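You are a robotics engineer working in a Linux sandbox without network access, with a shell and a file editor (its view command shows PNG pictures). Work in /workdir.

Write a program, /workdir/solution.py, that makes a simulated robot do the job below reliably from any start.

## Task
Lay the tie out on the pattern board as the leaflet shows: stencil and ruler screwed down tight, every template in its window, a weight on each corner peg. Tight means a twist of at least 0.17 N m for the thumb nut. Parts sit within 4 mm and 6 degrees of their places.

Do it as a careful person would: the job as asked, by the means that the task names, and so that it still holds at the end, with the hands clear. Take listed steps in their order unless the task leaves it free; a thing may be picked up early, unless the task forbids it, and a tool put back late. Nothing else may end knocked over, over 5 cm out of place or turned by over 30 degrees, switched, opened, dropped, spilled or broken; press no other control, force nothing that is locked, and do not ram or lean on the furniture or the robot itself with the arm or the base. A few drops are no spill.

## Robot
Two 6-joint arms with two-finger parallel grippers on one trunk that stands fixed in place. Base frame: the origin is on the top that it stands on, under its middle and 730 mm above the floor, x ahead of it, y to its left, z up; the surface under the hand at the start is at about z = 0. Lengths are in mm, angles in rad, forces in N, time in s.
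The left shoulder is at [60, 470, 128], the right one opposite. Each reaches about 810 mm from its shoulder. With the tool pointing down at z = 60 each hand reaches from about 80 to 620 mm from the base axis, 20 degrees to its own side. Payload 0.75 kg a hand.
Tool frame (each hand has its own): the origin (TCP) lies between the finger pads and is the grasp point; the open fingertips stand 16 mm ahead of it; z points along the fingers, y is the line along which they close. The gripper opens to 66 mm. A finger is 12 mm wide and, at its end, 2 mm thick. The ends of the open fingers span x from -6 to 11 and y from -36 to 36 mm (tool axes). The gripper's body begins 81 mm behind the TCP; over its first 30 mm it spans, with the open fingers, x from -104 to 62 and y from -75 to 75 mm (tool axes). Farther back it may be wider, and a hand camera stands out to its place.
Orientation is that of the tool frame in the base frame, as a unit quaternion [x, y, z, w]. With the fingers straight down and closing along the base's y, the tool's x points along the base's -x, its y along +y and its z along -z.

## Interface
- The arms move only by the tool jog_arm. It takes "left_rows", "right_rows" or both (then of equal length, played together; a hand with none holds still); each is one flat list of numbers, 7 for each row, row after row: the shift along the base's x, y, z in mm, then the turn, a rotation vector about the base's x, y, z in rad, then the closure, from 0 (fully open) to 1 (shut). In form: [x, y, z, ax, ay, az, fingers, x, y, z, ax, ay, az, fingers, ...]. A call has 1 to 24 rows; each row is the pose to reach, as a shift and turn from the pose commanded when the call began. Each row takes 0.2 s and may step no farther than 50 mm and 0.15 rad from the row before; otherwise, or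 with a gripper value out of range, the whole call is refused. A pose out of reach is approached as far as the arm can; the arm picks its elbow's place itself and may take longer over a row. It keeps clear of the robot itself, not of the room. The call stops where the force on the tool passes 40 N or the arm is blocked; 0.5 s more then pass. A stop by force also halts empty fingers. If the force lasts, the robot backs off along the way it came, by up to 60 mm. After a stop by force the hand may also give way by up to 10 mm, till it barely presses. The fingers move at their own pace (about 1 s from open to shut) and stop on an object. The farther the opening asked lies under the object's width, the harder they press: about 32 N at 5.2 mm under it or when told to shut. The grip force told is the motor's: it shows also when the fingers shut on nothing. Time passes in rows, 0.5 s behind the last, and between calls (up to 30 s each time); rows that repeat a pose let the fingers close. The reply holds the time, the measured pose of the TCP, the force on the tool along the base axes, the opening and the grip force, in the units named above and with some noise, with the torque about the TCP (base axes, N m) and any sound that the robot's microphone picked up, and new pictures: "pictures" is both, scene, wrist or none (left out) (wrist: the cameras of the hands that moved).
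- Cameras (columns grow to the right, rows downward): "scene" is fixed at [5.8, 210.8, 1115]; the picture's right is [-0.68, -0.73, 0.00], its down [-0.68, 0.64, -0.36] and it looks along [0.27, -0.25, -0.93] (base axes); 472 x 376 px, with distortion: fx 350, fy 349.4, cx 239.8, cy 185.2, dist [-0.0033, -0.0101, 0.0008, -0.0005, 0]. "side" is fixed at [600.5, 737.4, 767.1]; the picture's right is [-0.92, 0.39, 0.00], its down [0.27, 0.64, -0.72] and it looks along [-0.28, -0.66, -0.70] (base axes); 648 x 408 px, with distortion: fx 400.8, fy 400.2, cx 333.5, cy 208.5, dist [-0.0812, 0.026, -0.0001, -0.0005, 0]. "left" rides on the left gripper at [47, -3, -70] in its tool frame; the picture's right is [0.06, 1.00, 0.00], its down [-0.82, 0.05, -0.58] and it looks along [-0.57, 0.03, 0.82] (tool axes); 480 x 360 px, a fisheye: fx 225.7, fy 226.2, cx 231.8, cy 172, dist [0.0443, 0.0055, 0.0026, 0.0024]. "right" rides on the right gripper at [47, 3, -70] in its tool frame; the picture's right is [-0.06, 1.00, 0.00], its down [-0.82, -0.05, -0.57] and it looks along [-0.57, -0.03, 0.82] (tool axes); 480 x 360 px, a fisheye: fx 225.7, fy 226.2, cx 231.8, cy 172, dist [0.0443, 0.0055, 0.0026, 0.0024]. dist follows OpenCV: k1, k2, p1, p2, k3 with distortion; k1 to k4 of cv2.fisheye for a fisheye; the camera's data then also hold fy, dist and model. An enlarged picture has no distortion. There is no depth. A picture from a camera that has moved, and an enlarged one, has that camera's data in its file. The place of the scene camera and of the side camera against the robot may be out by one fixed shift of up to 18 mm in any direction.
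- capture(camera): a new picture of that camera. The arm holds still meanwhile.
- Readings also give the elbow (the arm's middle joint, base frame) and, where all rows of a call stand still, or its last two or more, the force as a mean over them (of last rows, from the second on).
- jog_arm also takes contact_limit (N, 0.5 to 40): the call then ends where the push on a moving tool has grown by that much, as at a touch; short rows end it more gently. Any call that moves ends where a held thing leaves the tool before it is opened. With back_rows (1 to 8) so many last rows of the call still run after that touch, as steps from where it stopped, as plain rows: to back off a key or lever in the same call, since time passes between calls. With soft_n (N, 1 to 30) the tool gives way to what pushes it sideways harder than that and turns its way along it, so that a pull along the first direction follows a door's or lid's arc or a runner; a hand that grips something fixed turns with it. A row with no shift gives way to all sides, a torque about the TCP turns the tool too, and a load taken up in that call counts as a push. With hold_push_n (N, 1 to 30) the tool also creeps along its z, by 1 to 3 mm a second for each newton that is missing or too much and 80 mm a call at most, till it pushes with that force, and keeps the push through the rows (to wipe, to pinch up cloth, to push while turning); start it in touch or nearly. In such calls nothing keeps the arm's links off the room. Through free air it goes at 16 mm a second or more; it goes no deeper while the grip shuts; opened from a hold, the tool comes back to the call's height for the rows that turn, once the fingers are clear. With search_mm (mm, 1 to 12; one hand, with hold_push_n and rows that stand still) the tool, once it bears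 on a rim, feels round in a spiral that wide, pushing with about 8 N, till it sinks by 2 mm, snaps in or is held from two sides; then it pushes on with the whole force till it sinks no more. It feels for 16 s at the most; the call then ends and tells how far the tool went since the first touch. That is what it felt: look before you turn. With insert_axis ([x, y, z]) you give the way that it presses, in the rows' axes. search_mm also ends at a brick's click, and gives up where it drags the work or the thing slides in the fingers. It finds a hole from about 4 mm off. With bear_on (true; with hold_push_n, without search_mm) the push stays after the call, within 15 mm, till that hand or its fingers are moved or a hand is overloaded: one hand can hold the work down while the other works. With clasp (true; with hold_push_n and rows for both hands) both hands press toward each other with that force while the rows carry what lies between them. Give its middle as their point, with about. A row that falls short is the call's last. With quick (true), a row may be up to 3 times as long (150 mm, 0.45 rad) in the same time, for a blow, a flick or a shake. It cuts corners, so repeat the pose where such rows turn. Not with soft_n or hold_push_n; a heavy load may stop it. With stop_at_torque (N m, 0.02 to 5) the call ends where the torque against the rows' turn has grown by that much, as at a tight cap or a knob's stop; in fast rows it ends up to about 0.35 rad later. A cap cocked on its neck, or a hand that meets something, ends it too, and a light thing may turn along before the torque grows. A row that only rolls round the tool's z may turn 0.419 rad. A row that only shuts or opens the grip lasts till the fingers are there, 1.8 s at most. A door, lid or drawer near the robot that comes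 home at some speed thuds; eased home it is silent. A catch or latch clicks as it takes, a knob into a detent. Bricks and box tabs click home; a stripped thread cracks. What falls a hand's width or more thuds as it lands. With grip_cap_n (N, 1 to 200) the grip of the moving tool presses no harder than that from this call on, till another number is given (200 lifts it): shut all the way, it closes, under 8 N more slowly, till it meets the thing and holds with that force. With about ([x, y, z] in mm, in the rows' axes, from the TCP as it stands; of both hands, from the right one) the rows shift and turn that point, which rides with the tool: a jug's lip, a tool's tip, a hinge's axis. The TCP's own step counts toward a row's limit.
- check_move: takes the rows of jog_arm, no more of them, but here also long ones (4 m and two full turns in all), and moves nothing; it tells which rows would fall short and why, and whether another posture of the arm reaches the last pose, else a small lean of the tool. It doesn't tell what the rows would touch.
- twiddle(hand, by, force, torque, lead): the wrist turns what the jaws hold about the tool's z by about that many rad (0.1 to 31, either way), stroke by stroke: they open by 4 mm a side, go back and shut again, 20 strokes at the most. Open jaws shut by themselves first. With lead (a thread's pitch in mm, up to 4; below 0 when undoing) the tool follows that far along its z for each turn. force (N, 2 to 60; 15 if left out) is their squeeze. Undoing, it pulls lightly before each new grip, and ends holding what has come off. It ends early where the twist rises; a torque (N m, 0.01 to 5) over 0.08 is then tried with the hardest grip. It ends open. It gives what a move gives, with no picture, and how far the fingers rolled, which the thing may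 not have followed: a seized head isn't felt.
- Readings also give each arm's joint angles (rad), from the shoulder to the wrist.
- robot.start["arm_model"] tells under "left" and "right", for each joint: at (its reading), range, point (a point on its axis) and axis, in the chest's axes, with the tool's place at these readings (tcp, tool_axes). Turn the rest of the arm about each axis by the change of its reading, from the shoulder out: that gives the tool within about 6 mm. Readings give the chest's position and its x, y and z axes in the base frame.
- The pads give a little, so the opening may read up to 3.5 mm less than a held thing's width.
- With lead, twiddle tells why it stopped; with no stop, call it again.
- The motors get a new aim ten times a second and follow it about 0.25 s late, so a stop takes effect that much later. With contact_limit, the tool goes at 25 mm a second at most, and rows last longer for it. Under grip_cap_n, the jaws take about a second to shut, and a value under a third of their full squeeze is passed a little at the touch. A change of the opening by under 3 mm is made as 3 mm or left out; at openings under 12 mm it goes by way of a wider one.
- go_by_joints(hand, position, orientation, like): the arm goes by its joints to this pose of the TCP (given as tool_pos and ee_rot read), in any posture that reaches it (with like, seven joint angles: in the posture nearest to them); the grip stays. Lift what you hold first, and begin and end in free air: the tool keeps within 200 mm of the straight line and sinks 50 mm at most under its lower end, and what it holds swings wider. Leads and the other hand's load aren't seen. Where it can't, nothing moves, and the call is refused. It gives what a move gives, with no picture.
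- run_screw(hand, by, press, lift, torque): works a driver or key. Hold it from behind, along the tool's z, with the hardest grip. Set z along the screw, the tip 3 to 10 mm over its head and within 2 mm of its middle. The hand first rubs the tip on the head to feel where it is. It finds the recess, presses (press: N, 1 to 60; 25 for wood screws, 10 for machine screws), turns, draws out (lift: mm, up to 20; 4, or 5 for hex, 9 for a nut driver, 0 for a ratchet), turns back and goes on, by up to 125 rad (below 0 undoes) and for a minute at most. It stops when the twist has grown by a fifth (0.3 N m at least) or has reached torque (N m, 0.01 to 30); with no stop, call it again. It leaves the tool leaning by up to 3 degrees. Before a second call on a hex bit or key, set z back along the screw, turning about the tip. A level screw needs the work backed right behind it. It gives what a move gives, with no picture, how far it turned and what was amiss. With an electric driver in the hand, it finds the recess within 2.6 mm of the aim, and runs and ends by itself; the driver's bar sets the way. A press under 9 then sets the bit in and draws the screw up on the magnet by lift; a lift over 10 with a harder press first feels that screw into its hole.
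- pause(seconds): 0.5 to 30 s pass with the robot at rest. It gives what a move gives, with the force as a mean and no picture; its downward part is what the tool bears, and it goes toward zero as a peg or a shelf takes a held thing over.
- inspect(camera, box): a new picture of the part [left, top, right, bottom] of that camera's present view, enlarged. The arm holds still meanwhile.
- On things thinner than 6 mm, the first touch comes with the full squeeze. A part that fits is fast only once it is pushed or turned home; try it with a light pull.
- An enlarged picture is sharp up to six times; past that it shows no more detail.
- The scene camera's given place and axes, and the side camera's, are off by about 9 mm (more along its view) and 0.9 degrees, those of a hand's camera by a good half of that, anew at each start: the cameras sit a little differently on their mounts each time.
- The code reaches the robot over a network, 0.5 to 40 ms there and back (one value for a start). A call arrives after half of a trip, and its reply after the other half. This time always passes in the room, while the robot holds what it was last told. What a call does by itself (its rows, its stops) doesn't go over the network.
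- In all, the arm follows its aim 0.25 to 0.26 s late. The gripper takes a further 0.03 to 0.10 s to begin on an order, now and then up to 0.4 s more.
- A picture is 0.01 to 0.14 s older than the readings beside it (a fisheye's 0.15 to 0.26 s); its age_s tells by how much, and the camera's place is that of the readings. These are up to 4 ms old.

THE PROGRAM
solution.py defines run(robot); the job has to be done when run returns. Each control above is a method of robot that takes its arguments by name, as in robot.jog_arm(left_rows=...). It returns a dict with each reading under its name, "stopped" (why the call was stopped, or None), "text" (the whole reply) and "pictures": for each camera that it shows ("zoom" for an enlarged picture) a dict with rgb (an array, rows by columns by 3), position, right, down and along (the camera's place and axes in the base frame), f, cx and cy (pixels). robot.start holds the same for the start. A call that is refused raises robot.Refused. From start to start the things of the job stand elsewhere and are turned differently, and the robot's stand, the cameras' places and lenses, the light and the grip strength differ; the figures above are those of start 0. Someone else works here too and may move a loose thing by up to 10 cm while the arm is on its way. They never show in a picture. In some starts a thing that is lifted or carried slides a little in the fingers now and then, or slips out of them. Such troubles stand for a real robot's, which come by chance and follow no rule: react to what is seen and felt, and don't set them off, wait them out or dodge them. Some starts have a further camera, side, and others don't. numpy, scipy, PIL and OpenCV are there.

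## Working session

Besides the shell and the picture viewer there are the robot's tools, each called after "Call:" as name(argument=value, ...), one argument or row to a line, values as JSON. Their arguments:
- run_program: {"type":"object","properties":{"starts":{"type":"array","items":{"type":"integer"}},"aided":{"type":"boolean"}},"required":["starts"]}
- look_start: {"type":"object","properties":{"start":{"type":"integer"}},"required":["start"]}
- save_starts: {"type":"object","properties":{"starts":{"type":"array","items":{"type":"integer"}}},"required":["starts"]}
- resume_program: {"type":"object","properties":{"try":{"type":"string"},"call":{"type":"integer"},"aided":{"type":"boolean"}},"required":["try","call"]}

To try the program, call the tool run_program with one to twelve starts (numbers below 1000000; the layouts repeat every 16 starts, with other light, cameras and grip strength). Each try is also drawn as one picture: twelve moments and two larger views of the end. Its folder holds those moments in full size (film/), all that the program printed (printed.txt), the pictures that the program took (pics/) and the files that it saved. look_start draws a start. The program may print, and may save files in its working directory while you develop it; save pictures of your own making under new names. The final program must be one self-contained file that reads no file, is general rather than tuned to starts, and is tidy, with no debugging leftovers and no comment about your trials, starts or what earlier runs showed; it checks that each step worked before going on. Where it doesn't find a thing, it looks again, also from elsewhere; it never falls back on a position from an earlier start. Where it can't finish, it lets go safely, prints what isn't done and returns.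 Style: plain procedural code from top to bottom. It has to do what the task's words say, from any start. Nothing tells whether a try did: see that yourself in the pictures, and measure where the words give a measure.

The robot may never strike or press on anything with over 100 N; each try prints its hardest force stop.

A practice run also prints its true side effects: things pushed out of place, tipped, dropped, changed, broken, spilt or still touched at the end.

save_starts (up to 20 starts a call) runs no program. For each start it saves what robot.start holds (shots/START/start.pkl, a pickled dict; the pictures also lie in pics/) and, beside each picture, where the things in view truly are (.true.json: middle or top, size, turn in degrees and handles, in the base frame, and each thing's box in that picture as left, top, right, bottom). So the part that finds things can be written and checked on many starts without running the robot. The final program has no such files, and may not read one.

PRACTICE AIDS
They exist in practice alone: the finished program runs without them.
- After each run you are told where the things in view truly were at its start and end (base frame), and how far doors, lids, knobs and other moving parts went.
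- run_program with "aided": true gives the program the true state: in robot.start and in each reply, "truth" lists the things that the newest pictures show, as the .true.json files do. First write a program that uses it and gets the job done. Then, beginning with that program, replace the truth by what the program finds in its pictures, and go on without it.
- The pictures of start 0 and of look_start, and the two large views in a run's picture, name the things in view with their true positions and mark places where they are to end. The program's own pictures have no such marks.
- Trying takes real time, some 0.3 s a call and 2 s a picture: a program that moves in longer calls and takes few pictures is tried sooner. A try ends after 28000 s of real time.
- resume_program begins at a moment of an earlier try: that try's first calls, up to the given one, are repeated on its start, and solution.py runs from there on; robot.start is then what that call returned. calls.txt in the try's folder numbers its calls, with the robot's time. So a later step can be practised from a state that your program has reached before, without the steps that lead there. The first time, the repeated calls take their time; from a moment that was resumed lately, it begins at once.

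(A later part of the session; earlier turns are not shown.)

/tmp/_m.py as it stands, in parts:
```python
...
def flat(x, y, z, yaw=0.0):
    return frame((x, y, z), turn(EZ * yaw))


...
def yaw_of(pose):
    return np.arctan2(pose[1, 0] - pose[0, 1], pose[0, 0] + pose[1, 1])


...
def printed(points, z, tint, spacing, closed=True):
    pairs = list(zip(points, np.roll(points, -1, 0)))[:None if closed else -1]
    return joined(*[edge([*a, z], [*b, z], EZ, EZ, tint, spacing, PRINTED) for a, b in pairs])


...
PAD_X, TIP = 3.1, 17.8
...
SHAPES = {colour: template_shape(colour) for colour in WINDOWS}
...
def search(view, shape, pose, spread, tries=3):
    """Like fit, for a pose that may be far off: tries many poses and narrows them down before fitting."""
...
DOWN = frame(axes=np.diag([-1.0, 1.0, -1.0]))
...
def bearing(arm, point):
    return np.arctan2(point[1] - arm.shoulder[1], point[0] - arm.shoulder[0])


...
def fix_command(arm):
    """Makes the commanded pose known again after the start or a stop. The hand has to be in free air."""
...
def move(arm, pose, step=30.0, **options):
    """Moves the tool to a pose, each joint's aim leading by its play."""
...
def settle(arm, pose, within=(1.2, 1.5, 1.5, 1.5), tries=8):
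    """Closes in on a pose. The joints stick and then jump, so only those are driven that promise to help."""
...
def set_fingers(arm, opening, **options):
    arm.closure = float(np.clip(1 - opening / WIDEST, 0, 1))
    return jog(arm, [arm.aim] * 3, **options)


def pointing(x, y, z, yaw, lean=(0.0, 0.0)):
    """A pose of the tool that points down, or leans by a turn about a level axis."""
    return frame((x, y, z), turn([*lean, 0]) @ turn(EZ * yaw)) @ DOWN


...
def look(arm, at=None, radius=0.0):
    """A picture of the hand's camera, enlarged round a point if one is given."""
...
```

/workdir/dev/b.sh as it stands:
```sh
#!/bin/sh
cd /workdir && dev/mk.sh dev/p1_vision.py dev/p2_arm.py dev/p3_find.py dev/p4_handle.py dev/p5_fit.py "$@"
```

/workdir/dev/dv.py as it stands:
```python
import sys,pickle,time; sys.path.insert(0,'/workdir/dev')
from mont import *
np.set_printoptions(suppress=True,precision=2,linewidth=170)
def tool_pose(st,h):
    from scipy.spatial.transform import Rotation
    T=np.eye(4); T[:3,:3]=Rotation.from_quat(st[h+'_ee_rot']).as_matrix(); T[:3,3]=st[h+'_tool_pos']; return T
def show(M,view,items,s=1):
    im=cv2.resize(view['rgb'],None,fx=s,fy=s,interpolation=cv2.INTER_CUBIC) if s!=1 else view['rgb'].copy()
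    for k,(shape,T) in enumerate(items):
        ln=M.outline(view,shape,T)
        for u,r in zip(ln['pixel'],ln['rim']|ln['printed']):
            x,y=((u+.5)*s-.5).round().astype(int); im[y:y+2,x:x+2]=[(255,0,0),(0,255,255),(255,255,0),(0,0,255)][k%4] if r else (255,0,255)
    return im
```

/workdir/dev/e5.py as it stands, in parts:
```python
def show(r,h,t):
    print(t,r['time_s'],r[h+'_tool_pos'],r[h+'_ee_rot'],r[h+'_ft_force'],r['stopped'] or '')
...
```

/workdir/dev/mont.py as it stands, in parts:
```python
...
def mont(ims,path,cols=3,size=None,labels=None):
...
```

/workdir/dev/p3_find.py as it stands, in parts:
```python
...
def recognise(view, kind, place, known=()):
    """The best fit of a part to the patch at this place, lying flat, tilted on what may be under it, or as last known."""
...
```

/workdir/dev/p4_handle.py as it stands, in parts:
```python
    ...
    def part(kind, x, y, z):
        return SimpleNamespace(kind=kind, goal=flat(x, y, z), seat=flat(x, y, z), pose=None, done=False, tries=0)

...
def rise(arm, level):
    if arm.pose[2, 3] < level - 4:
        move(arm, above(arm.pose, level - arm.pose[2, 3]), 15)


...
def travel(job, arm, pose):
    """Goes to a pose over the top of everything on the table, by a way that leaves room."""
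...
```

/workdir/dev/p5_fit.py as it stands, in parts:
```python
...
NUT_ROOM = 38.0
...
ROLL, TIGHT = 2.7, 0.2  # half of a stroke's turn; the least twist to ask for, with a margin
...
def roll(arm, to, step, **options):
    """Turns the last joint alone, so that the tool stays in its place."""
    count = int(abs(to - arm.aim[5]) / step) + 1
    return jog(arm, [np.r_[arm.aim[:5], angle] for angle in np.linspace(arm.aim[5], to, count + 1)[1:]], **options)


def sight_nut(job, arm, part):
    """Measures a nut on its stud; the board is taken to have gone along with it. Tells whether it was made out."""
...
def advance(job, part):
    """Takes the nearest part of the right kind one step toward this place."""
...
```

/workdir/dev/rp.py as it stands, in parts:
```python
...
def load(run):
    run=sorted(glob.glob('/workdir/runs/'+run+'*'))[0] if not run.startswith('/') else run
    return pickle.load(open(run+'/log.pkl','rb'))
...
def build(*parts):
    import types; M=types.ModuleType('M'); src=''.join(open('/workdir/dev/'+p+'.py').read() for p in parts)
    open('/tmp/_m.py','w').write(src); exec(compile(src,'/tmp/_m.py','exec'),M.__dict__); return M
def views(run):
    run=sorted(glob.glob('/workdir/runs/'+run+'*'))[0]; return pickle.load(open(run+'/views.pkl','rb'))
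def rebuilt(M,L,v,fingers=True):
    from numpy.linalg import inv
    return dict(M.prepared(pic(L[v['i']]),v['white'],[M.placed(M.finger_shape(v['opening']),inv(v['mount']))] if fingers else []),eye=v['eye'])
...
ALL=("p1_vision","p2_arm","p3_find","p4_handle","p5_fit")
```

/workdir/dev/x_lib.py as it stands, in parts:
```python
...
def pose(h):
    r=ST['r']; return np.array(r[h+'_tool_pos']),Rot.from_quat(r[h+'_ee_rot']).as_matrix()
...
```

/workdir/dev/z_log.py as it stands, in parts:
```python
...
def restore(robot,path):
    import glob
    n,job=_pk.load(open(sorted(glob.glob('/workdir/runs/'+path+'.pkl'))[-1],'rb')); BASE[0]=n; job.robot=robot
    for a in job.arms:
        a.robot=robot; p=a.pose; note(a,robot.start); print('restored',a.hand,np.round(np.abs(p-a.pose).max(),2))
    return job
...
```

```bash
cd /workdir; cat dev/rp.py; cat dev/t65.py; cat dev/t66.py; grep -h "spot ruler\|locate ruler" runs/025_start*/printed.txt | cut -c1-150
```

```text
import sys,pickle,time,glob; sys.path.insert(0,'/workdir/dev'); sys.path.insert(0,'/workdir')
from dv import *
def load(run):
    run=sorted(glob.glob('/workdir/runs/'+run+'*'))[0] if not run.startswith('/') else run
    return pickle.load(open(run+'/log.pkl','rb'))
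def reply(e):
    r=dict(e['r']); r['pictures']={c:dict(p,rgb=cv2.imdecode(p['rgb'],1)) for c,p in r['pictures'].items()}; return r
def pic(e): return list(reply(e)['pictures'].values())[0]
class End(BaseException): pass
class Replay:
    replay=1
    class Refused(Exception): pass
    def __init__(s,L,stop=None): s.L=L; s.i=0; s.stop=stop or len(L); s.start=reply(L[0])
    def __getattr__(s,name):
        def f(**kw):
            s.i+=1
            if s.i>=min(s.stop+1,len(s.L)) or s.L[s.i]['name']!=name: print('replay ends at',s.i,name); raise End()
            if s.L[s.i]['r'] is None: raise s.Refused(s.L[s.i]['tag'])
            return reply(s.L[s.i])
        return f
def build(*parts):
    import types; M=types.ModuleType('M'); src=''.join(open('/workdir/dev/'+p+'.py').read() for p in parts)
    open('/tmp/_m.py','w').write(src); exec(compile(src,'/tmp/_m.py','exec'),M.__dict__); return M
def views(run):
    run=sorted(glob.glob('/workdir/runs/'+run+'*'))[0]; return pickle.load(open(run+'/views.pkl','rb'))
def rebuilt(M,L,v,fingers=True):
    from numpy.linalg import inv
    return dict(M.prepared(pic(L[v['i']]),v['white'],[M.placed(M.finger_shape(v['opening']),inv(v['mount']))] if fingers else []),eye=v['eye'])
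def sheet(M,run,lo,hi,path='/workdir/v/a1.png',cols=4,size=None,pick=None):
    L=load(run); ims=[];lab=[]
    for v in views(run):
        if (lo<=v['i']<=hi) if pick is None else v['i'] in pick:
            w=rebuilt(M,L,v); best={}
            for f in v['fits']:
                if f[0] and (f[0][0] not in best or f[4]>best[f[0][0]][4]): best[f[0][0]]=f
            ims.append(show(M,w,[(M.SHAPES[k],f[2]) for k,f in best.items()])); lab.append('%d %s'%(v['i'],' '.join('%s %.2f'%(k,f[3]) for k,f in best.items())))
    mont(ims,path,cols,size,lab)
ALL=("p1_vision","p2_arm","p3_find","p4_handle","p5_fit")
# regression of recognise on logged close-ups
from rp import *
from numpy.linalg import inv,norm
import re
M=build(*ALL)
NAME={'red':'knot','blue':'upper','yellow':'middle','purple':'lower','orange':'tip','teal':'collar','pink':'collar','nut':'nut','weight':'weight','stencil':'stencil','ruler':'ruler'}
kinds=sys.argv[1].split(',')
log=[]
_l=M.likelier
def lk(a,b): log.append((a,b)); return _l(a,b)
M.likelier=lk
for run in sys.argv[2:]:
    L=load(run); V={v['i']:v for v in views(run)}
    dz=0.8 if int(run[:3])<=24 else 0
    for line in open(glob.glob('/workdir/runs/'+run+'*')[0]+'/printed.txt'):
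        m=re.match(r'\[(\d+)\] (spot|locate) (\w+) (.*)',line)
        if not m or not(m[3] in kinds or kinds==['t'] and m[3] in M.WINDOWS): continue
        i,kind=int(m[1]),m[3]
        if i not in V: continue
        vec=[np.array(x.split(),float) for x in re.findall(r'\[([^\]]*)\]',m[4])]
        place=vec[0] if m[2]=='spot' else vec[0]-vec[1]+[0,0,10 if kind=='nut' else 5]
        w=rebuilt(M,L,V[i]); w['eye']=M.frame((0,0,dz))@w['eye']
        log.clear(); f=M.recognise(w,kind,place+[0,0,dz]); log or log.append((f,))
        tr=sorted([t for t in L[i]['r'].get('truth') or [] if NAME[kind] in t['name']],key=lambda t:norm(np.array(t['centre'])-place))
        t=tr[0] if tr else None
        print(run[1:],i,m[2],kind,' | '.join('%.2f %3d %.2f z%.1f t%.0f'%(g['share'],g['count'],g['merit'],M.lowest(kind,g['pose']),np.degrees(M.tilt_of(g['pose']))) for g in (log[-1] if log else [f]) if 'pose' in g),'=> %.0f'%np.degrees(M.tilt_of(f['pose'])),'OK' if M.convincing(f) else 'no',t and (t['centre'][2],t['tilt'],round(norm((t['centre']-place)[:2]))))
from rp import *
from numpy.linalg import inv,norm
import re
M=build(*ALL)
ims=[];lab=[]
for a in sys.argv[3:]:
    run,i=a.split(':'); i=int(i)
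    L=load(run); V={v['i']:v for v in views(run)}
    dz=0.8 if int(run[:3])<=24 else 0
    for line in open(glob.glob('/workdir/runs/'+run+'*')[0]+'/printed.txt'):
        m=re.match(r'\[(\d+)\] (spot|locate) (\w+) (.*)',line)
        if not m or int(m[1])!=i: continue
        kind=m[3]
        vec=[np.array(x.split(),float) for x in re.findall(r'\[([^\]]*)\]',m[4])]
        place=vec[0] if m[2]=='spot' else vec[0]-vec[1]+[0,0,10 if kind=='nut' else 5]
        w=rebuilt(M,L,V[i]); w['eye']=M.frame((0,0,dz))@w['eye']
        f=M.recognise(w,kind,place+[0,0,dz])
        ims.append(show(M,w,[(M.SHAPES['fallen nut' if kind=='nut' and M.tilt_of(f['pose'])>.3 else kind],inv(w['eye'])@f['pose'])])); lab.append('%s %.2f'%(a,f['share']))
mont(ims,'/workdir/v/a1.png',int(sys.argv[1]),float(sys.argv[2]),lab)
[97] spot ruler [224.06  15.89  14.  ] 0.53 221 0.35 0.06 [223.42 -11.91   9.23]
[162] locate ruler 0.95 355 0.85 [224.12  -9.79  16.98] [0.7  2.12 7.76] 0.09
[96] spot ruler [237.36  16.15  14.  ] 0.52 226 0.36 0.02 [237.48  -7.03  17.12]
[165] locate ruler 0.94 335 0.83 [235.74  -8.19  17.53] [-1.74 -1.16  0.41] 0.03
[96] spot ruler [231.34  22.31  14.  ] 0.35 136 0.3 0.03 [231.38  -6.49  17.06]
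[107] spot ruler [227.18  -5.08  14.  ] 0.17 96 0.14 0.14 [229.59  28.33  17.04]
[116] spot ruler [230.24 -30.19  14.  ] 0.7 330 0.36 0.02 [229.44   0.39   0.32]
[160] locate ruler 0.94 344 0.85 [230.81  -8.69  16.61] [ 1.37 -9.07 16.29] 0.19
[96] spot ruler [233.56  22.04  14.  ] 0.87 400 0.55 0.07 [233.34   0.49   9.29]
[161] locate ruler 0.94 359 0.85 [232.92   2.12  17.23] [-0.42  1.62  7.94] 0.17
[96] spot ruler [228.75  17.72  14.  ] 0.7 288 0.47 0.04 [228.75 -10.62   9.23]
[161] locate ruler 0.94 347 0.83 [229.72  -7.83  17.03] [0.98 2.78 7.8 ] 0.12
[96] spot ruler [230.57   9.69  14.  ] 0.53 221 0.34 0.08 [230.98 -23.55   9.24]
[161] locate ruler 0.68 333 0.61 [230.74 -77.58  17.07] [ -0.24 -54.03   7.83] 0.03
[299] locate ruler 0.95 255 0.85 [232.02 -20.18  17.12] [ 0.49 56.89 -0.84] 0.06
[97] spot ruler [229.82  15.68  14.  ] 0.86 343 0.62 0.09 [228.95 -12.53   9.34]
[172] locate ruler 0.61 297 0.5 [227.59 -82.87  16.89] [ -1.36 -70.34   7.55] 0.02
[274] spot ruler [325.26 -36.97  38.8 ] 0.95 290 0.62 6.41 [329.1  -79.15  42.23]
[277] locate ruler 0.93 310 0.78 [329.3  -81.05  42.99] [ 0.2  -1.89  0.76] 6.93
[96] spot ruler [224.94  19.3   14.  ] 0.65 303 0.38 0.16 [225.3   -5.28   9.31]
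[163] locate ruler 0.95 352 0.83 [225.86  -0.88  17.15] [0.56 4.4  7.84] 0.18
[96] spot ruler [232.99  14.72  14.  ] 0.76 328 0.48 0.07 [233.31 -11.19   9.33]
[167] locate ruler 0.7 332 0.62 [232.42 -65.31  17.1 ] [ -0.89 -54.12   7.77] 0.06
[289] locate ruler 0.96 250 0.84 [231.74  -7.72  17.18] [-0.82 56.8  -0.44] 0.04
[96] spot ruler [228.73  36.95  14.  ] 0.83 429 0.48 0.35 [228.75  35.16   9.41]
[166] locate ruler 0.95 355 0.84 [229.82  36.72  17.  ] [1.06 1.56 7.59] 0.02
[97] spot ruler [239.08  13.16  14.  ] 0.63 273 0.38 0.05 [238.84 -15.62   9.23]
[192] locate ruler 0.94 336 0.82 [239.47 -12.36  17.17] [0.62 3.27 7.94] 0.13
[96] spot ruler [232.23  24.81  14.  ] 0.76 358 0.5 0.11 [231.85   7.65   9.33]
[168] locate ruler 0.67 331 0.59 [232.73 -46.42  17.07] [  0.89 -54.07   7.75] 0.05
[224] spot ruler [331.95  37.98  38.8 ] 0.94 310 0.68 6.32 [335.    23.46  37.19]
[228] locate ruler 0.91 330 0.78 [335.57  24.44  37.22] [0.56 0.97 0.03] 6.13
[335] spot ruler [331.45  19.87  38.8 ] 0.91 274 0.58 0.27 [333.67 -30.8   34.18]
[340] locate ruler 0.94 344 0.84 [334.9  -32.88  41.28] [ 1.23 -2.08  7.1 ] 5.81
```

```bash
cd /workdir/dev; cat > t70.py <<'E'
from rp import *
M=build(*ALL)
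ims=[];lab=[]
for run,i in (('025_start3',96),('025_start3',161),('025_start4',172),('025_start1/',162),('025_start1/',97),('025_start11',107)):
    L=load(run.rstrip('/') if not run.endswith('/') else '/workdir/runs/'+run[:-1]); 
    V={v['i']:v for v in pickle.load(open('/workdir/runs/'+run.rstrip('/')+'/views.pkl','rb'))}
    v=V[i]; w=rebuilt(M,L,v)
    f=max([f for f in v['fits'] if f[0] and f[0][0]=='ruler'],key=lambda f:f[4])
    ims.append(show(M,w,[(M.SHAPES['ruler'],f[2])])); lab.append('%s %d %.2f'%(run,i,f[3]))
mont(ims,'/workdir/v/a1.png',3,1.3,lab)
E
python3 t70.py
```

```text
Traceback (most recent call last):
  File "/workdir/dev/t70.py", line 8, in <module>
    f=max([f for f in v['fits'] if f[0] and f[0][0]=='ruler'],key=lambda f:f[4])
ValueError: max() iterable argument is empty
```

```bash
cd /workdir/dev; cat > t70.py <<'E'
from rp import *
from numpy.linalg import inv
M=build(*ALL)
ims=[];lab=[]
for run,i,place in (('025_start3',96,[230.57,9.69,14]),('025_start3',161,[230.98,-23.55,14.2]),('025_start4',172,[228.95,-12.53,14.3]),('025_start1',162,[223.42,-11.91,14.2]),('025_start1',97,[224.06,15.89,14]),('025_start11',107,[227.18,-5.08,14])):
    L=load('/workdir/runs/'+run)
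    V={v['i']:v for v in pickle.load(open('/workdir/runs/'+run+'/views.pkl','rb'))}
    v=V[max(k for k in V if k<=i and L[k]['name']=='capture')]; w=rebuilt(M,L,v)
    f=M.recognise(w,'ruler',np.array(place))
    ims.append(show(M,w,[(M.SHAPES['ruler'],inv(w['eye'])@f['pose'])])); lab.append('%s %d %.2f'%(run,v['i'],f['share']))
mont(ims,'/workdir/v/a1.png',3,1.3,lab)
E
python3 t70.py
```

```text
(no output)
```

View /workdir/v/a1.png

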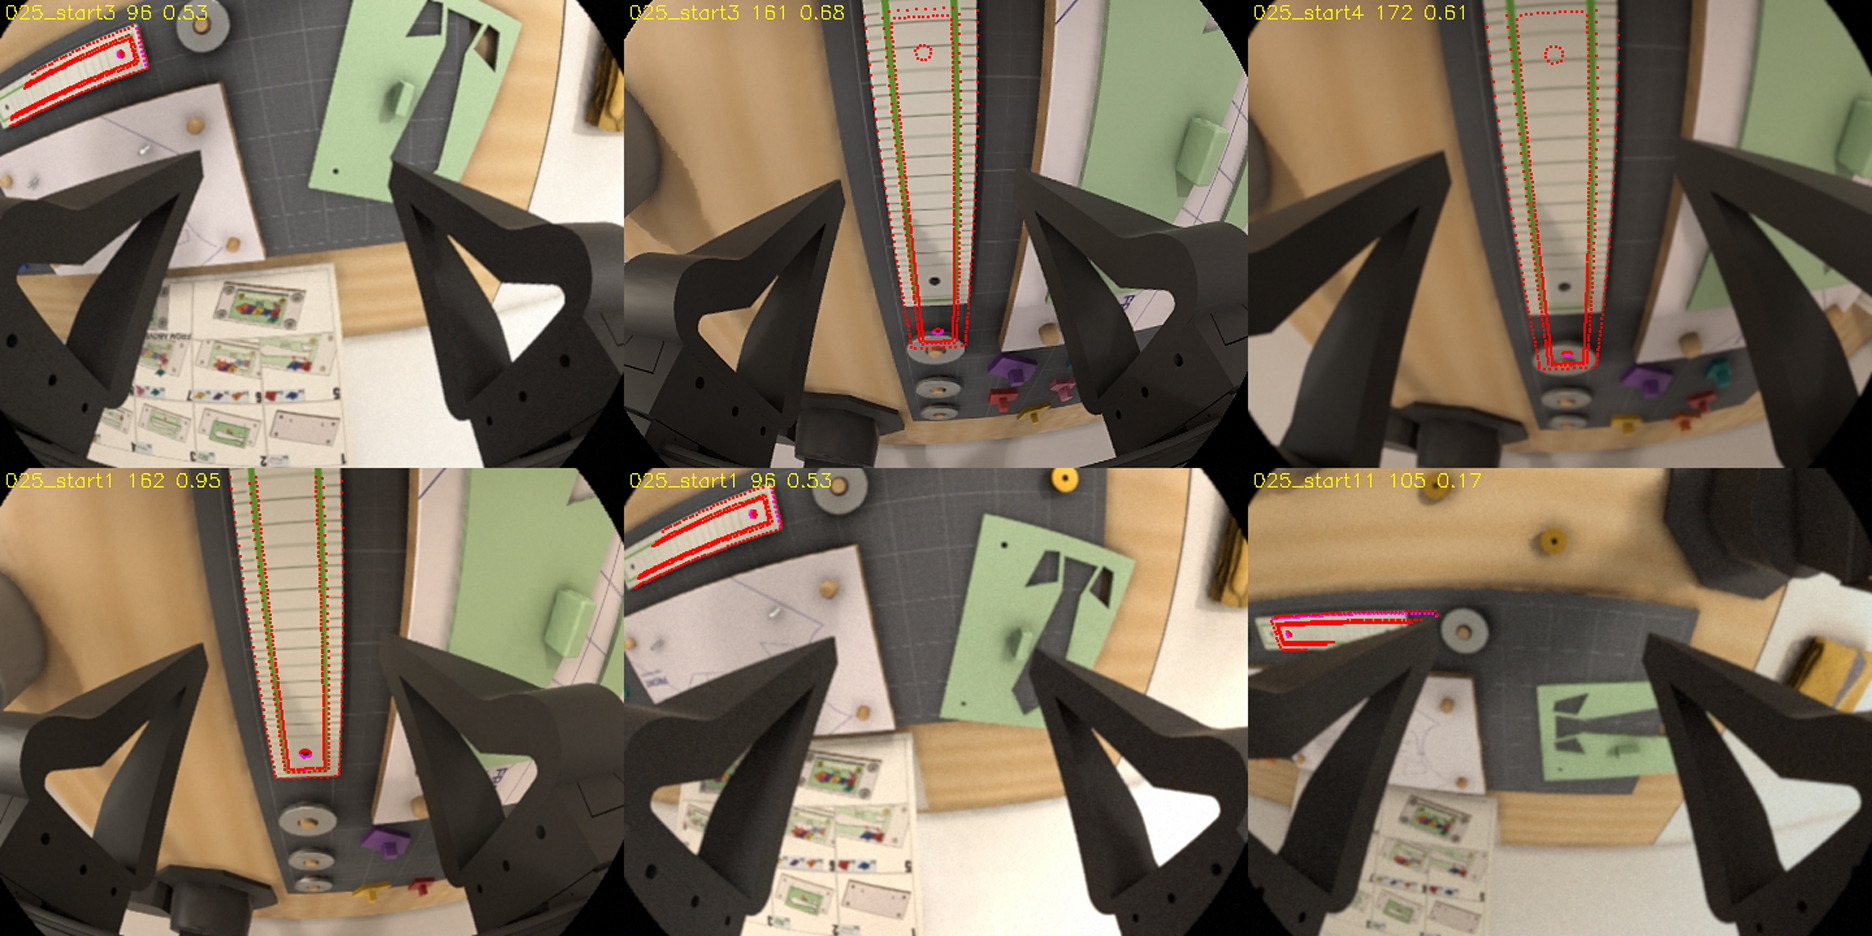

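```bash
cd /workdir; for s in 4; do echo == $s; awk '/checkpoint p2 /,/checkpoint p4 /' runs/025_start$s/printed.txt | grep -v "press\|down \|  shut" | cut -c1-190 | head -150; done
```

```text
== 4
checkpoint p2 300
[300] INSTALL nut left 0.0 False 24.7 0.0
[306] locate nut 0.96 77 0.54 [263.5  391.36  10.26] [0.44 0.32 0.08] 0.34
[308] at grip [0.76 0.2  0.11 0.15]
[309] closed 24.0 [0.59 0.24 0.11 0.15]
[315] hold 0.89 71 0.44 [0.06 0.19 0.41] [0.04 0.2  0.05]
[315] sighted 0.83 537 [1.58 0.38 0.01] [ 0.03  0.25 -0.1 ]
[317] tap 0 2 [ 0.15 -0.06 14.07] [-0.07 -0.02 -0.27]
[331]   nut 1.0 [-0.77 -0.64  6.64] [([332.0, 85.0, 47.0], 22.0, 0)]
[334] stroke False [ 0.46 -0.1  -2.37] 0.11 -2.69 23.8 11.7 0.11  
[337]   nut 0.92 [ 0.6  -0.41  5.91] [([332.0, 85.0, 47.0], 73.0, 0)]
[343] stroke False [0.2  0.23 0.56] 0.15 -2.69 23.8 12.3 0.08  
[346]   nut 0.91 [-0.42  0.65  5.  ] [([332.0, 85.0, 46.0], 125.0, 0)]
[348] stroke False [-0.06  0.01  0.75] 0.4 -2.69 23.8 11.8 0.08  
[351]   nut 0.91 [-0.92  0.12  3.98] [([332.0, 85.0, 45.0], 178.0, 0)]
[353] stroke False [ 1.44 -0.44  0.96] 0.15 -2.69 24.0 11.9 0.08  
[356]   nut 0.91 [ 0.74 -0.28  3.47] [([332.0, 85.0, 44.0], -130.0, 0)]
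[358] stroke False [ 0.32 -0.17  1.18] 0.24 -2.68 24.2 12.1 0.08  
[361]   nut 0.9 [-0.68  0.17  2.46] [([332.0, 85.0, 43.0], -79.0, 0)]
[365] stroke False [-0.28  0.54 -1.69] 0.94 -2.69 24.2 11.9 0.11  
[368]   nut 0.89 [ 0.82 -0.43  1.18] [([332.0, 85.0, 42.0], -25.0, 0)]
[373] stroke False [ 0.63 -0.19 -1.18] 0.37 -2.69 24.0 12.2 0.17  
[376]   nut 0.91 [-0.79  0.25  0.45] [([332.0, 85.0, 41.0], 29.0, 0)]
  [380] STOPPED stopped in row 4 (left hand): the torque grew by the amount asked; the commanded pose is now the measured one
[380] stroke False [ 0.78  1.15 -0.73] 0.93 2.35 24.0 12.6 -0.18 stopped in row 4 (left hand): the torque grew by t 
[383]   nut 0.99 [ 0.17 -0.21  0.53] [([332.0, 85.0, 41.0], 23.0, 0)]
[386] stroke True [ 0.05 -1.97 -0.71] 0.73 2.34 23.8 20.7 0.21  
[389]   nut 0.99 [-0.01  0.27  0.4 ] [([332.0, 85.0, 41.0], 20.0, 0)]
[392] stroke True [ 0.37  0.02 -1.1 ] 0.47 1.53 23.8 20.8 0.18  
[395]   nut 1.0 [0.24 0.42 0.37] [([332.0, 85.0, 41.0], 20.0, 0)]
[397] stroke True [ 0.03 -0.31 -1.29] 0.37 0.72 23.8 20.9 0.26  
[400]   nut 0.98 [-0.21  0.14  0.77] [([332.0, 85.0, 41.0], 19.0, 0)]
[402] stroke True [ 0.05  0.28 -1.32] 0.55 -0.08 23.8 21.0 0.22  
[405]   nut 0.96 [-0.25  0.43  0.48] [([332.0, 85.0, 41.0], 19.0, 0)]
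[408] stroke True [0.81 0.24 0.  ] 0.37 2.32 23.8 21.1 0.18  
[411]   nut 1.0 [ 0.26 -0.79  0.73] [([332.0, 85.0, 41.0], 18.0, 0)]
[415] stroke True [ 0.68  0.4  -0.33] 0.51 1.54 23.8 21.4 0.15  
[418]   nut 0.99 [-0.    0.05  0.49] [([332.0, 85.0, 41.0], 18.0, 0)]
[420] stroke True [ 0.17  0.04 -0.54] 0.59 0.72 23.8 21.2 0.15  
[423]   nut 0.98 [0.17 0.3  0.7 ] [([332.0, 85.0, 41.0], 17.0, 0)]
[425] stroke True [-0.31  0.39 -0.49] 0.81 -0.09 23.8 21.0 0.17  
[428]   nut 1.0 [-1.24 -0.35  0.85] [([332.0, 86.0, 41.0], 17.0, 0)]
[431] stroke True [ 1.68  0.87 -0.55] 1.12 2.31 23.5 20.7 0.15  
[434]   nut 0.99 [ 1.17 -0.31  0.81] [([332.0, 86.0, 41.0], 16.0, 0)]
[439] stroke True [-2.99 -1.65  0.19] 0.93 1.54 23.5 21.5 0.17  
[442]   nut 0.99 [0.19 0.33 0.58] [([332.0, 85.0, 41.0], 16.0, 0)]
[446] stroke True [ 0.03  0.14 -0.38] 0.63 0.74 23.5 20.7 0.2  
[449]   nut 0.98 [-0.02  0.3   0.4 ] [([332.0, 86.0, 41.0], 15.0, 0)]
[451] stroke True [-0.66  0.69 -0.53] 0.54 -0.09 23.8 21.2 0.2  
[454]   nut 0.99 [-0.8  -0.09  0.37] [([332.0, 86.0, 41.0], 15.0, 0)]
[458] stroke True [1.16 0.77 0.1 ] 0.52 2.3 23.8 20.9 0.18  
[461]   nut 0.99 [ 1.   -0.75  0.78] [([332.0, 86.0, 41.0], 14.0, 0)]
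[463] stroke True [ 1.34  1.68 -0.59] 0.81 1.51 23.8 20.9 0.12  
[466]   nut 1.0 [-0.51  0.83  0.5 ] [([332.0, 86.0, 41.0], 14.0, 0)]
[470] stroke True [ 0.57  0.03 -0.22] 1.07 0.71 23.8 21.2 0.14  
[473]   nut 0.98 [ 0.31 -0.37  0.69] [([332.0, 86.0, 41.0], 13.0, 0)]
[480] stroke True [ 0.46 -0.39 -0.52] 0.87 -0.07 23.8 21.2 0.17  
[483]   nut 0.98 [-0.02 -0.22  0.64] [([332.0, 86.0, 41.0], 13.0, 0)]
[488] stroke True [-0.35 -1.3   1.1 ] 1.05 2.29 23.8 21.0 0.1  
[491]   nut 1.0 [-0.32  0.27  0.59] [([332.0, 86.0, 41.0], 13.0, 0)]
[494] stroke True [ 0.68  0.34 -1.24] 0.47 1.52 23.8 21.8 0.17  
[503]   nut 0.96 [0.01 0.24 0.96] [([332.0, 86.0, 41.0], 12.0, 0)]
  [507] STOPPED stopped in row 7 (left hand): the torque grew by the amount asked; the commanded pose is now the measured one
[507] stroke False [ 0.18 -0.2   0.69] 0.38 2.14 24.2 11.7 -0.18 stopped in row 7 (left hand): the torque grew by t 
[510]   nut 0.99 [ 0.08 -0.26  0.67] [([332.0, 86.0, 41.0], 12.0, 0)]
[512] stroke True [ 0.06 -0.26  0.47] 0.54 2.33 23.8 21.1 0.22  
[515]   nut 1.0 [-0.08  0.25  0.77] [([332.0, 86.0, 41.0], 12.0, 0)]
[517] stroke True [1.2  0.56 0.53] 0.18 1.53 23.8 21.3 0.17  
[520]   nut 1.0 [-0.25  1.22  0.66] [([332.0, 86.0, 41.0], 11.0, 0)]
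[526] stroke True [-0.79 -0.61 -0.45] 0.6 0.76 23.8 20.6 0.21  
[529]   nut 0.98 [ 0.29 -1.05  0.42] [([332.0, 86.0, 41.0], 11.0, 0)]
[533] stroke True [0.   0.76 1.31] 0.93 -0.08 23.8 20.8 0.17  
[536]   nut 1.0 [ 0.16 -0.04  0.72] [([332.0, 86.0, 41.0], 11.0, 0)]
[540] stroke True [-0.06 -0.46  0.37] 0.64 2.3 23.8 21.4 0.18  
[543]   nut 0.99 [-0.13  0.12  1.04] [([332.0, 86.0, 41.0], 10.0, 0)]
[545] stroke True [ 0.01 -0.3   1.42] 0.47 1.51 23.8 20.9 0.19  
[548]   nut 1.0 [-0.11  0.33  0.51] [([332.0, 86.0, 41.0], 10.0, 0)]
[554] stroke True [ 0.54 -0.67  0.47] 0.33 0.73 23.8 20.7 0.2  
[557]   nut 0.98 [ 0.29 -0.35  0.47] [([332.0, 86.0, 41.0], 10.0, 0)]
[559] stroke True [ 0.13 -0.53  0.46] 0.45 -0.08 23.8 21.0 0.2  
[562]   nut 0.99 [ 0.13 -0.1   0.43] [([332.0, 86.0, 41.0], 9.0, 0)]
[569] stroke True [ 0.27  0.68 -1.  ] 0.2 2.3 23.8 20.8 0.22  
[572]   nut 1.0 [-0.32 -0.23  0.35] [([332.0, 86.0, 41.0], 9.0, 0)]
[576] stroke True [ 0.06 -0.08  1.98] 0.27 1.52 23.8 21.0 0.18  
[579]   nut 1.0 [0.7  1.04 0.76] [([332.0, 86.0, 41.0], 9.0, 0)]
[583] stroke True [-0.45 -0.82 -0.54] 0.71 0.74 23.8 21.1 0.2  
[586]   nut 0.98 [-0.61 -0.53  0.49] [([332.0, 86.0, 41.0], 8.0, 0)]
[588] stroke True [-0.61  0.91 -0.93] 0.65 -0.08 23.8 21.1 0.19  
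[591]   nut 1.0 [ 0.21 -0.34  0.55] [([332.0, 86.0, 41.0], 8.0, 0)]
[594] stroke True [-0.32 -0.76 -0.58] 0.99 2.3 23.8 21.0 0.2  
[597]   nut 1.0 [-0.11 -0.21  0.48] [([332.0, 86.0, 41.0], 8.0, 0)]
[600] stroke True [ 0.84  0.84 -0.24] 0.97 1.52 23.8 21.4 0.18  
[603]   nut 1.0 [-0.33  0.54  0.42] [([332.0, 86.0, 41.0], 8.0, 0)]
[607] stroke True [-0.56  0.06 -0.01] 0.82 0.73 23.8 21.0 0.18  
[610]   nut 0.98 [ 0.53 -0.11  0.26] [([332.0, 86.0, 41.0], 7.0, 0)]
[612] stroke True [-0.59  1.05 -0.8 ] 1.02 -0.08 23.8 21.2 0.18  
[615]   nut 0.98 [ 0.64 -0.58  0.54] [([332.0, 86.0, 41.0], 7.0, 0)]
[619] stroke True [-1.02 -0.2   0.06] 0.41 2.3 23.8 21.2 0.17  
[622]   nut 1.0 [-0.73  0.3   0.42] [([332.0, 86.0, 41.0], 7.0, 0)]
[624] stroke True [-0.67 -0.11  0.09] 0.41 1.51 23.8 20.8 0.2  
[627]   nut 1.0 [-0.33  0.41  0.61] [([332.0, 86.0, 41.0], 7.0, 0)]
[630] stroke True [-0.27  0.23  0.28] 0.59 0.73 23.8 21.1 0.2  
[633]   nut 0.96 [0.49 0.13 0.63] [([332.0, 86.0, 41.0], 6.0, 0)]
[635] stroke True [-0.01 -0.31  0.56] 0.74 -0.08 23.8 20.9 0.16  
[638]   nut 1.0 [-0.55 -0.42  0.65] [([332.0, 86.0, 41.0], 6.0, 0)]
[641] stroke True [0.12 0.06 1.  ] 0.62 2.29 23.8 21.3 0.23  
[644]   nut 1.0 [0.38 0.07 0.77] [([332.0, 86.0, 41.0], 6.0, 0)]
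[646] stroke True [-1.15 -0.42  0.81] 0.57 1.51 23.8 21.0 0.2  
[649]   nut 1.0 [-0.06  0.24  0.4 ] [([332.0, 86.0, 41.0], 6.0, 0)]
[651] stroke True [ 0.73 -0.25  1.02] 1.03 0.72 23.8 21.6 0.21  
[654]   nut 0.98 [0.43 0.54 0.69] [([332.0, 86.0, 41.0], 5.0, 0)]
[657] stroke True [ 0.33 -1.72  0.5 ] 1.34 -0.06 23.8 21.2 0.23  
[660]   nut 0.96 [-0.43 -0.48  0.61] [([332.0, 86.0, 41.0], 5.0, 0)]
[665] stroke True [ 0.4   1.   -0.57] 0.86 2.3 23.8 21.2 0.22  
[674]   nut 0.96 [ 0.22 -0.16  0.52] [([332.0, 86.0, 41.0], 5.0, 0)]
  [680] STOPPED stopped in row 8 (left hand): the torque grew by the amount asked; the commanded pose is now the measured one
[680] stroke False [ 0.31  0.96 -0.03] 0.68 1.96 24.5 12.7 -0.08 stopped in row 8 (left hand): the torque grew by t 
[683]   nut 0.92 [-0.24 -0.12  0.36] [([332.0, 86.0, 41.0], 5.0, 0)]
[685] stroke True [ 0.25  1.09 -0.03] 0.65 2.33 23.5 21.1 0.18  
[688]   nut 1.0 [-0.23  0.48  0.62] [([332.0, 86.0, 41.0], 5.0, 0)]
[690] stroke True [ 1.87  0.57 -0.1 ] 0.74 1.53 23.5 20.4 0.22  
[693]   nut 1.0 [0.12 0.5  0.77] [([332.0, 86.0, 41.0], 5.0, 0)]
[696] stroke True [ 0.8  -0.71 -0.16] 0.4 0.77 23.8 20.9 0.28  
[699]   nut 0.98 [ 0.37 -0.78  0.52] [([332.0, 86.0, 41.0], 4.0, 0)]
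[701] stroke True [ 0.12 -0.43 -0.26] 0.38 -0.07 23.8 21.2 0.21  
[704]   nut 0.98 [ 0.13 -0.4   0.46] [([332.0, 86.0, 41.0], 4.0, 0)]
[708] stroke True [-1.55 -4.18 -0.5 ] 0.68 2.31 22.8 20.8 0.07  
[716]   nut 0.98 [-0.53  1.73  0.84] [([332.0, 87.0, 41.0], 4.0, 0)]
  [720] STOPPED stopped in row 5 (left hand): the torque grew by the amount asked; the commanded pose is now the measured one
[720] stroke False [ 0.35  0.2  -0.3 ] 0.3 2.34 24.0 12.1 -0.15 stopped in row 5 (left hand): the torque grew by t 
[723]   nut 1.0 [ 0.13 -0.05  0.66] [([332.0, 87.0, 41.0], 4.0, 0)]
[725] stroke True [ 1.32  0.6  -0.66] 0.41 1.53 23.8 21.3 0.29  
[728]   nut 1.0 [-0.11  0.36 -0.15] [([332.0, 87.0, 41.0], 4.0, 0)]
[732] stroke True [ 0.48 -0.3   0.94] 0.67 0.77 23.8 21.1 0.28  
[735]   nut 0.96 [ 0.25 -0.11  0.56] [([332.0, 87.0, 41.0], 3.0, 0)]
[737] stroke True [-0.07  0.26  1.49] 0.54 -0.09 23.5 20.8 0.2  
[740]   nut 0.99 [ 0.41 -0.1   0.62] [([332.0, 87.0, 41.0], 3.0, 0)]
[744] stroke True [-0.27  0.14  1.11] 0.55 2.32 23.8 21.2 0.2  
[747]   nut 0.96 [-0.68 -0.05  0.4 ] [([332.0, 87.0, 41.0], 3.0, 0)]
[749] stroke True [-0.32 -0.41  1.48] 0.73 1.52 23.8 21.1 0.26  
[752]   nut 1.0 [ 0.42 -0.51  0.62] [([332.0, 87.0, 41.0], 3.0, 0)]
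[756] stroke True [-0.52  0.79  0.3 ] 0.59 0.74 23.8 20.3 0.31  
[759]   nut 0.96 [0.1  0.71 0.44] [([332.0, 87.0, 41.0], 3.0, 0)]
[761] stroke True [-0.26  0.21 -0.05] 0.77 -0.08 23.5 21.4 0.25  
[764]   nut 0.99 [ 0.6  -0.11  1.01] [([332.0, 87.0, 41.0], 2.0, 0)]
[769] stroke True [-0.83 -0.1   1.11] 0.63 2.3 23.8 20.6 0.24  
[772]   nut 0.99 [-0.69 -0.3   0.42] [([332.0, 87.0, 41.0], 2.0, 0)]
[775] stroke True [-0.15  0.18 -0.4 ] 0.66 1.51 23.8 21.2 0.22  
[778]   nut 0.99 [-0.23  0.12  0.24] [([332.0, 87.0, 41.0], 2.0, 0)]
[780] stroke True [-0.06  0.24 -1.82] 0.78 0.71 23.5 20.4 0.19  
```

```bash
cd /workdir; ls runs/025_start4 | head -30; cat > dev/t71.py <<'E'
import re,sys,glob
for p in sorted(glob.glob('/workdir/runs/%s_*/printed.txt'%sys.argv[1]),key=lambda p:int(re.search(r'start(\d+)',p)[1])):
    print(p.split('/')[3]); out='';last=None;free=[]
    for l in open(p):
        m=re.match(r'\[\d+\]   nut \S+ \[[^\]]*\] \[\(\[([^\]]*)\], (\S+), ',l)
        if m: last=float(m[2]); z=m[1].split(',')[2]
        m=re.match(r'\[\d+\] stroke (\w+) \[[^\]]*\] (\S+) (\S+) (\S+) (\S+) (\S+) (.*)',l)
        if m:
            st='stopped' in m[7]
            if m[1]=='False' and not st: free.append(float(m[6]))
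            else:
                if free: out+='\n   free %s:'%free; free=[]
                out+=' (%d)%s%s%s'%(last,'H' if m[1]=='True' else 's',m[6],'!' if st else ''); g=m[5]
        if 'verify nut' in l: out+=' grip '+g
    print(out[:1500])
E
python3 dev/t71.py 025
```

```text
calls.txt
cp_p0.pkl
cp_p1.pkl
cp_p10.pkl
cp_p11.pkl
cp_p12.pkl
cp_p13.pkl
cp_p14.pkl
cp_p2.pkl
cp_p3.pkl
cp_p4.pkl
cp_p5.pkl
cp_p6.pkl
cp_p7.pkl
cp_p8.pkl
cp_p9.pkl
film
film.png
log.pkl
pics
printed.txt
solution.py
views.pkl
025_start1

   free [0.09, 0.09, 0.06, 0.05, 0.11, 0.08, 0.1]: (132)s-0.14! (123)H-0.19! (115)H-0.17! grip 32.7
   free [0.1, 0.02, 0.09, 0.07, 0.1, 0.09, 0.07]: (-1)s-0.07! (-37)H-0.16! (-46)H0.01! grip 32.7
025_start2

   free [0.05, 0.08, 0.07, 0.1, 0.04, 0.06, 0.03]: (-12)s-0.22! (-38)H0.0! (-44)H-0.25! grip 33.0 (47)s-0.12! (110)H0.1 (87)H0.08
   free [0.06, 0.07, 0.08, 0.07, 0.05, 0.19]: (41)s-0.2! (41)H0.0! (35)H-0.26! grip 33.3
025_start3

   free [0.04, 0.06, 0.06, 0.04, 0.05, 0.05, 0.18]: (-89)s-0.17! (-95)H-0.1! (-101)H0.21 (-102)H-0.06! grip 20.3
   free [0.05, 0.05, 0.02, 0.03, 0.02, 0.07, 0.03]: (-76)s-0.12! (-151)H0.19 (-152)H0.13 (-152)H0.15 (-153)H0.18 (-154)H-0.02! (-154)H-0.17! grip 19.6
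025_start4

   free [0.11, 0.08, 0.08, 0.08, 0.08, 0.11, 0.17]: (29)s-0.18! (23)H0.21 (20)H0.18 (20)H0.26 (19)H0.22 (19)H0.18 (18)H0.15 (18)H0.15 (17)H0.17 (17)H0.15 (16)H0.17 (16)H0.2 (15)H0.2 (15)H0.18 (14)H0.12 (14)H0.14 (13)H0.17 (13)H0.1 (13)H0.17 (12)s-0.18! (12)H0.22 (12)H0.17 (11)H0.21 (11)H0.17 (11)H0.18 (10)H0.19 (10)H0.2 (10)H0.2 (9)H0.22 (9)H0.18 (9)H0.2 (8)H0.19 (8)H0.2 (8)H0.18 (8)H0.18 (7)H0.18 (7)H0.17 (7)H0.2 (7)H0.2 (6)H0.16 (6)H0.23 (6)H0.2 (6)H0.21 (5)H0.23 (5)H0.22 (5)s-0.08! (5)H0.18 (5)H0.22 (5)H0.28 (4)H0.21 (4)H0.07 (4)s-0.15! (4)H0.29 (4)H0.28 (3)H0.2 (3)H0.2 (3)H0.26 (3)H0.31 (3)H0.25 (2)H0.24 (2)H0.22 (2)H0.19 (2)H0.22 (2)H0.22 (2)H0.28 (1)H0.25 (1)H0.2 (1)H0.24 (1)H0.19 (1)H0.22 (1)H0.19 (1)s-0.06! (0)s-0.14! (0)H0.2 (0)H0.12 (0)H0.25 (0)H0.24 (0)H0.23 (-1)H0.17 (-1)H0.24 (-1)H0.23 (-1)H0.23 (-1)H-0.01! (-1)H0.24 (-1)H0.18 (-2)H-0.01! grip 21.3
   free [0.02, 0.08, 0.06, 0.08, 0.08, 0.04, 0.07]: (-39)s-0.2! (-58)H0.21 (-62)H0.28 (-62)H0.22 (-63)H0.21 (-63)H0.15 (-64)H0.26 (-64)H0.23 (-65)H0.21 (-65)H0.23 (-66)H0.21 (-66)H0.26 (-66)H0.23 (-67)H0.16 (-67)H0.18 (-68)H0.14 (-68)H0.13 (-68)H0.23 (-70)H-0.13! (-70)s-0.09! (-70)H0.21 (-71)H0.15 (-72)H0.12 (-72)H0.24 (-73)H0.23 (-74)H0.22 (-74)H0.21 (-75)H0.08 (-75)s-0.15! (-75)H0.16 (-76)H-0.1! (-76)H0.16 (-77)H-0.04! grip 21.2
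025_start5

   free [0.05, 0.04, 0.04, 0.08, 0.06, 0.06, 0.08]: (9)s-0.15! (-17)H-0.25! (-29)H-0.09! grip 33.2
   free [0.08, 0.04, 0.07, 0.1, 0.12, 0.04, 0.09]: (-62)s-0.18! (-70)H-0.01! (-80)H-0.02! grip 32.7
025_start6

   free [0.09, 0.11, 0.06, 0.09, 0.08, 0.05, 0.13]: (122)s-0.14! (106)H0.25 (96)H0.23 (96)H0.26 (95)H0.24 (94)H0.25 (94)H0.24 (93)H0.23 (92)H0.24 (92)H0.26 (91)H0.3 (91)H0.25 (90)H0.26 (90)H-0.08! (89)H0.23 (89)H0.26 (89)H0.26 (88)H0.15 (88)H0.21 (87)s-0.13! (87)H0.27 (86)H0.16 (86)H0.26 (86)H0.14 (85)H0.2 (84)H0.18 (84)H-0.1! (83)H-0.15! grip 22.6
   free [0.05, 0.04, 0.06, 0.08, 0.06, 0.07, 0.08]: (-119)s-0.18! (-142)H0.16 (-146)H0.21 (-146)H0.19 (-147)H-0.13! (-148)H-0.14! grip 23.3
025_start7

   free [0.05, 0.0, 0.04, 0.03, 0.06, 0.06, 0.16]: (70)s-0.14! (67)H-0.17! (58)H0.34 (55)H-0.17! grip 33.1
   free [0.04, 0.04, 0.06, 0.12, 0.05, 0.06, 0.04]: (-110)s-0.16! (-134)H-0.04! (-141)H-0.01! grip 32.3
025_start8

   free [0.04, 0.07, 0.06, 0.05, 0.04, 0.03, 0.07]: (30)s-0.03! (9)s-0.13! (9)H0.15 (2)H0.12 (1)H-0.02! (0)H0.19 (0)H0.15 (-1)H0.04! grip 28.0
   free [0.04, 0.05, 0.07, 0.04, 0.06, 0.07, 0.07]: (50)s-0.14! (30)H0.24 (22)H0.25 (22)H0.28 (21)H-0.08! (20)H-0.17! grip 27.5
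025_start9

   free [0.01, 0.07, 0.1, 0.05, 0.04, 0.09, 0.06]: (38)s-0.14! (-23)H0.02! (-32)H0.28 (-34)H-0.13! grip 33.0
   free [0.09, 0.11, 0.11, 0.12, 0.07, 0.09, 0.1]: (45)s-0.08! (-26)H0.23 (-37)H0.02! (-37)H0.19 (-38)H-0.11! grip 33.5
025_start10

   free [0.04, 0.09, 0.07, 0.06, 0.07, 0.05, 0.09]: (-36)s-0.14! (-55)H-0.1! (-61)H0.39 (-65)H-0.18! grip 32.9
   free [0.08, 0.05, 0.07, 0.07, 0.07, 0.05, 0.05]: (51)s-0.18! (-9)H-0.01! (-15)H-0.04! grip 33.0
025_start11

   free [0.08, 0.03, 0.04, 0.08, 0.07, 0.02, 0.17]: (119)s-0.11! (115)H0.17 (106)H-0.03! (106)H-0.09! grip 32.7
   free [0.06, 0.04, 0.05, 0.07, 0.04, 0.07, 0.07]: (10)s-0.07! (-61)H-0.02! (-69)H-0.14! grip 33.3
025_start12

   free [0.1, 0.09, 0.11, 0.02, 0.07, 0.06, 0.13]: (137)s-0.05! (123)H-0.08! (117)H-0.02! grip 28.9
   free [0.05, 0.08, 0.04, 0.09, 0.06, 0.06, 0.09]: (-53)s-0.07! (-61)H0.2 (-70)H-0.15! (-71)H-0.12! grip 28.8
```

```bash
cd /workdir; grep -h "checkpoint p[23] " runs/025_start{1,3,4}/printed.txt; cat dev/e14.py | head -30; cat > dev/e15.py <<'E'

def hard(job,arm,part,level,start,by,step,stop,cap=200):
    roll(arm,start,0.4); sight_nut(job,arm,part)
    y0=nut_yaw(part)
    tool=pointing(*part.pose[:2,3],level,yaw_of(arm.pose@DOWN))
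    settle(arm,tool,(1.0,1.5,9,1.2)); set_fingers(arm,0,grip_cap_n=cap); a0=arm.angles[5]; aim=arm.aim[5]-by
    r=roll(arm,aim,step,**({'stop_at_torque':stop} if stop else {}))
    a1=arm.angles[5]
    set_fingers(arm,NUT_ROOM); look(arm)
    print('X cap',cap,'by',by,'step',step,'stop',stop,'->',(r['stopped'] or '-')[11:17],'rolled %.2f'%(a0-a1),'lag %.3f'%(a1-aim),'T',r[arm.hand+'_wrist_torque'][2],'F',r[arm.hand+'_grasp_force'],'yaw',y0,nut_yaw(part),r.get('sound') or '')
    return r
def nut_yaw(part):
    return [t['yaw'] for t in TRUTH.get('now',[]) if t['name']=='thumb nut' and norm((t['centre']-part.pose[:3,3])[:2])<30]
def screw_down(job,arm,part):
    seat=(job.board@part.goal)[2,3]; level,part.pose=seat+3.5+TIP,flat(*part.pose[:3,3])
    rise(arm,level+30); travel(job,arm,pointing(*part.pose[:2,3],level+30,bearing(arm,part.pose[:3,3])+ROLL)); fix_command(arm)
    set_fingers(arm,NUT_ROOM); sight_nut(job,arm,part)
    move(arm,pointing(*part.pose[:2,3],level,yaw_of(arm.pose@DOWN)),6)
    for i in range(12):
        if hard(job,arm,part,level,ROLL,5.4,0.4 if part.pose[2,3]>seat+1.7 else 0.12,0.06,9)['stopped']: break
    plan=[(0.4,0.03,0.06,9),(0.4,0.03,0.08,14),(0.4,0.03,0.1,14),(0.4,0.03,0.12,200),(0.4,0.03,0.14,200),(0.4,0.03,0.16,200),(0.4,0.03,0.18,200),(0.4,0.03,0.2,200),(0.4,0.03,0.2,200),
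          (0.8,0.1,0.2,200),(0.8,0.1,0.2,200),(1.2,0.2,0.2,200),(1.2,0.2,0.2,200),(1.6,0.4,0.2,200),(1.6,0.4,0.2,200),(1.2,0.2,0.25,200),(1.6,0.4,0.25,200),(1.6,0.4,0.3,200),
          (-0.4,0.03,0.1,200),(-0.4,0.03,0.14,200),(-0.4,0.03,0.18,200),(-0.4,0.03,0.22,200)]
    for i,(by,step,stop,cap) in enumerate(plan): hard(job,arm,part,level,2-0.8*(i%3),by,step,stop,cap)
    rise(arm,level+25); raise StopIteration
def run(robot):
    global dbg
    dbg=lambda *a:None
    job=restore(robot,RESTORE)
    try:
        for i in range(4): advance(job,job.parts[2])
    except StopIteration: pass
E
(cat dev/e15.py; echo "RESTORE='025_start4/cp_p2'") > /tmp/e.py; dev/b.sh /tmp/e.py; cat dev/mk.sh
```

```text
checkpoint p2 197
checkpoint p3 283
checkpoint p2 322
checkpoint p3 423
checkpoint p2 300
checkpoint p3 992

def run(robot):
    job=new_job(robot); rnd=np.random.default_rng(1)
    for a in job.arms: rest(a)
    for a in job.arms:
        for seg in range(3):
            TAG[0]='seg%d'%seg
            if seg==1:
                move(a,pointing(130,a.side*200,60,0)); r=move(a,pointing(130,a.side*200,-10,0),4,contact_limit=3); dbg('stop',r['stopped'],a.pose[:3,3]); move(a,above(a.pose,100))
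            else:
                q=a.angles; take_command(a); dbg('sync',(a.angles-q)*1000,LOG[-1]['r']['text'][-300:],LOG[-1]['r']['time_s']-LOG[-2]['r']['time_s'])
            for k in range(22):
                while 1:
                    p=pointing(rnd.uniform(140,480),a.side*rnd.uniform(60,420),rnd.uniform(110,160),rnd.uniform(-3,3))
                    if posture(a,p) is not None and norm(p[:2,3]-a.shoulder[:2])>230: break
                move(a,p)
            dbg(a.sag*1000)
        rest(a)
#!/bin/sh
# usage: mk.sh parts... ; builds solution.py with the dev harness
cd /workdir && cat "$@" dev/z_log.py > solution.py && python3 -c "import solution"
```

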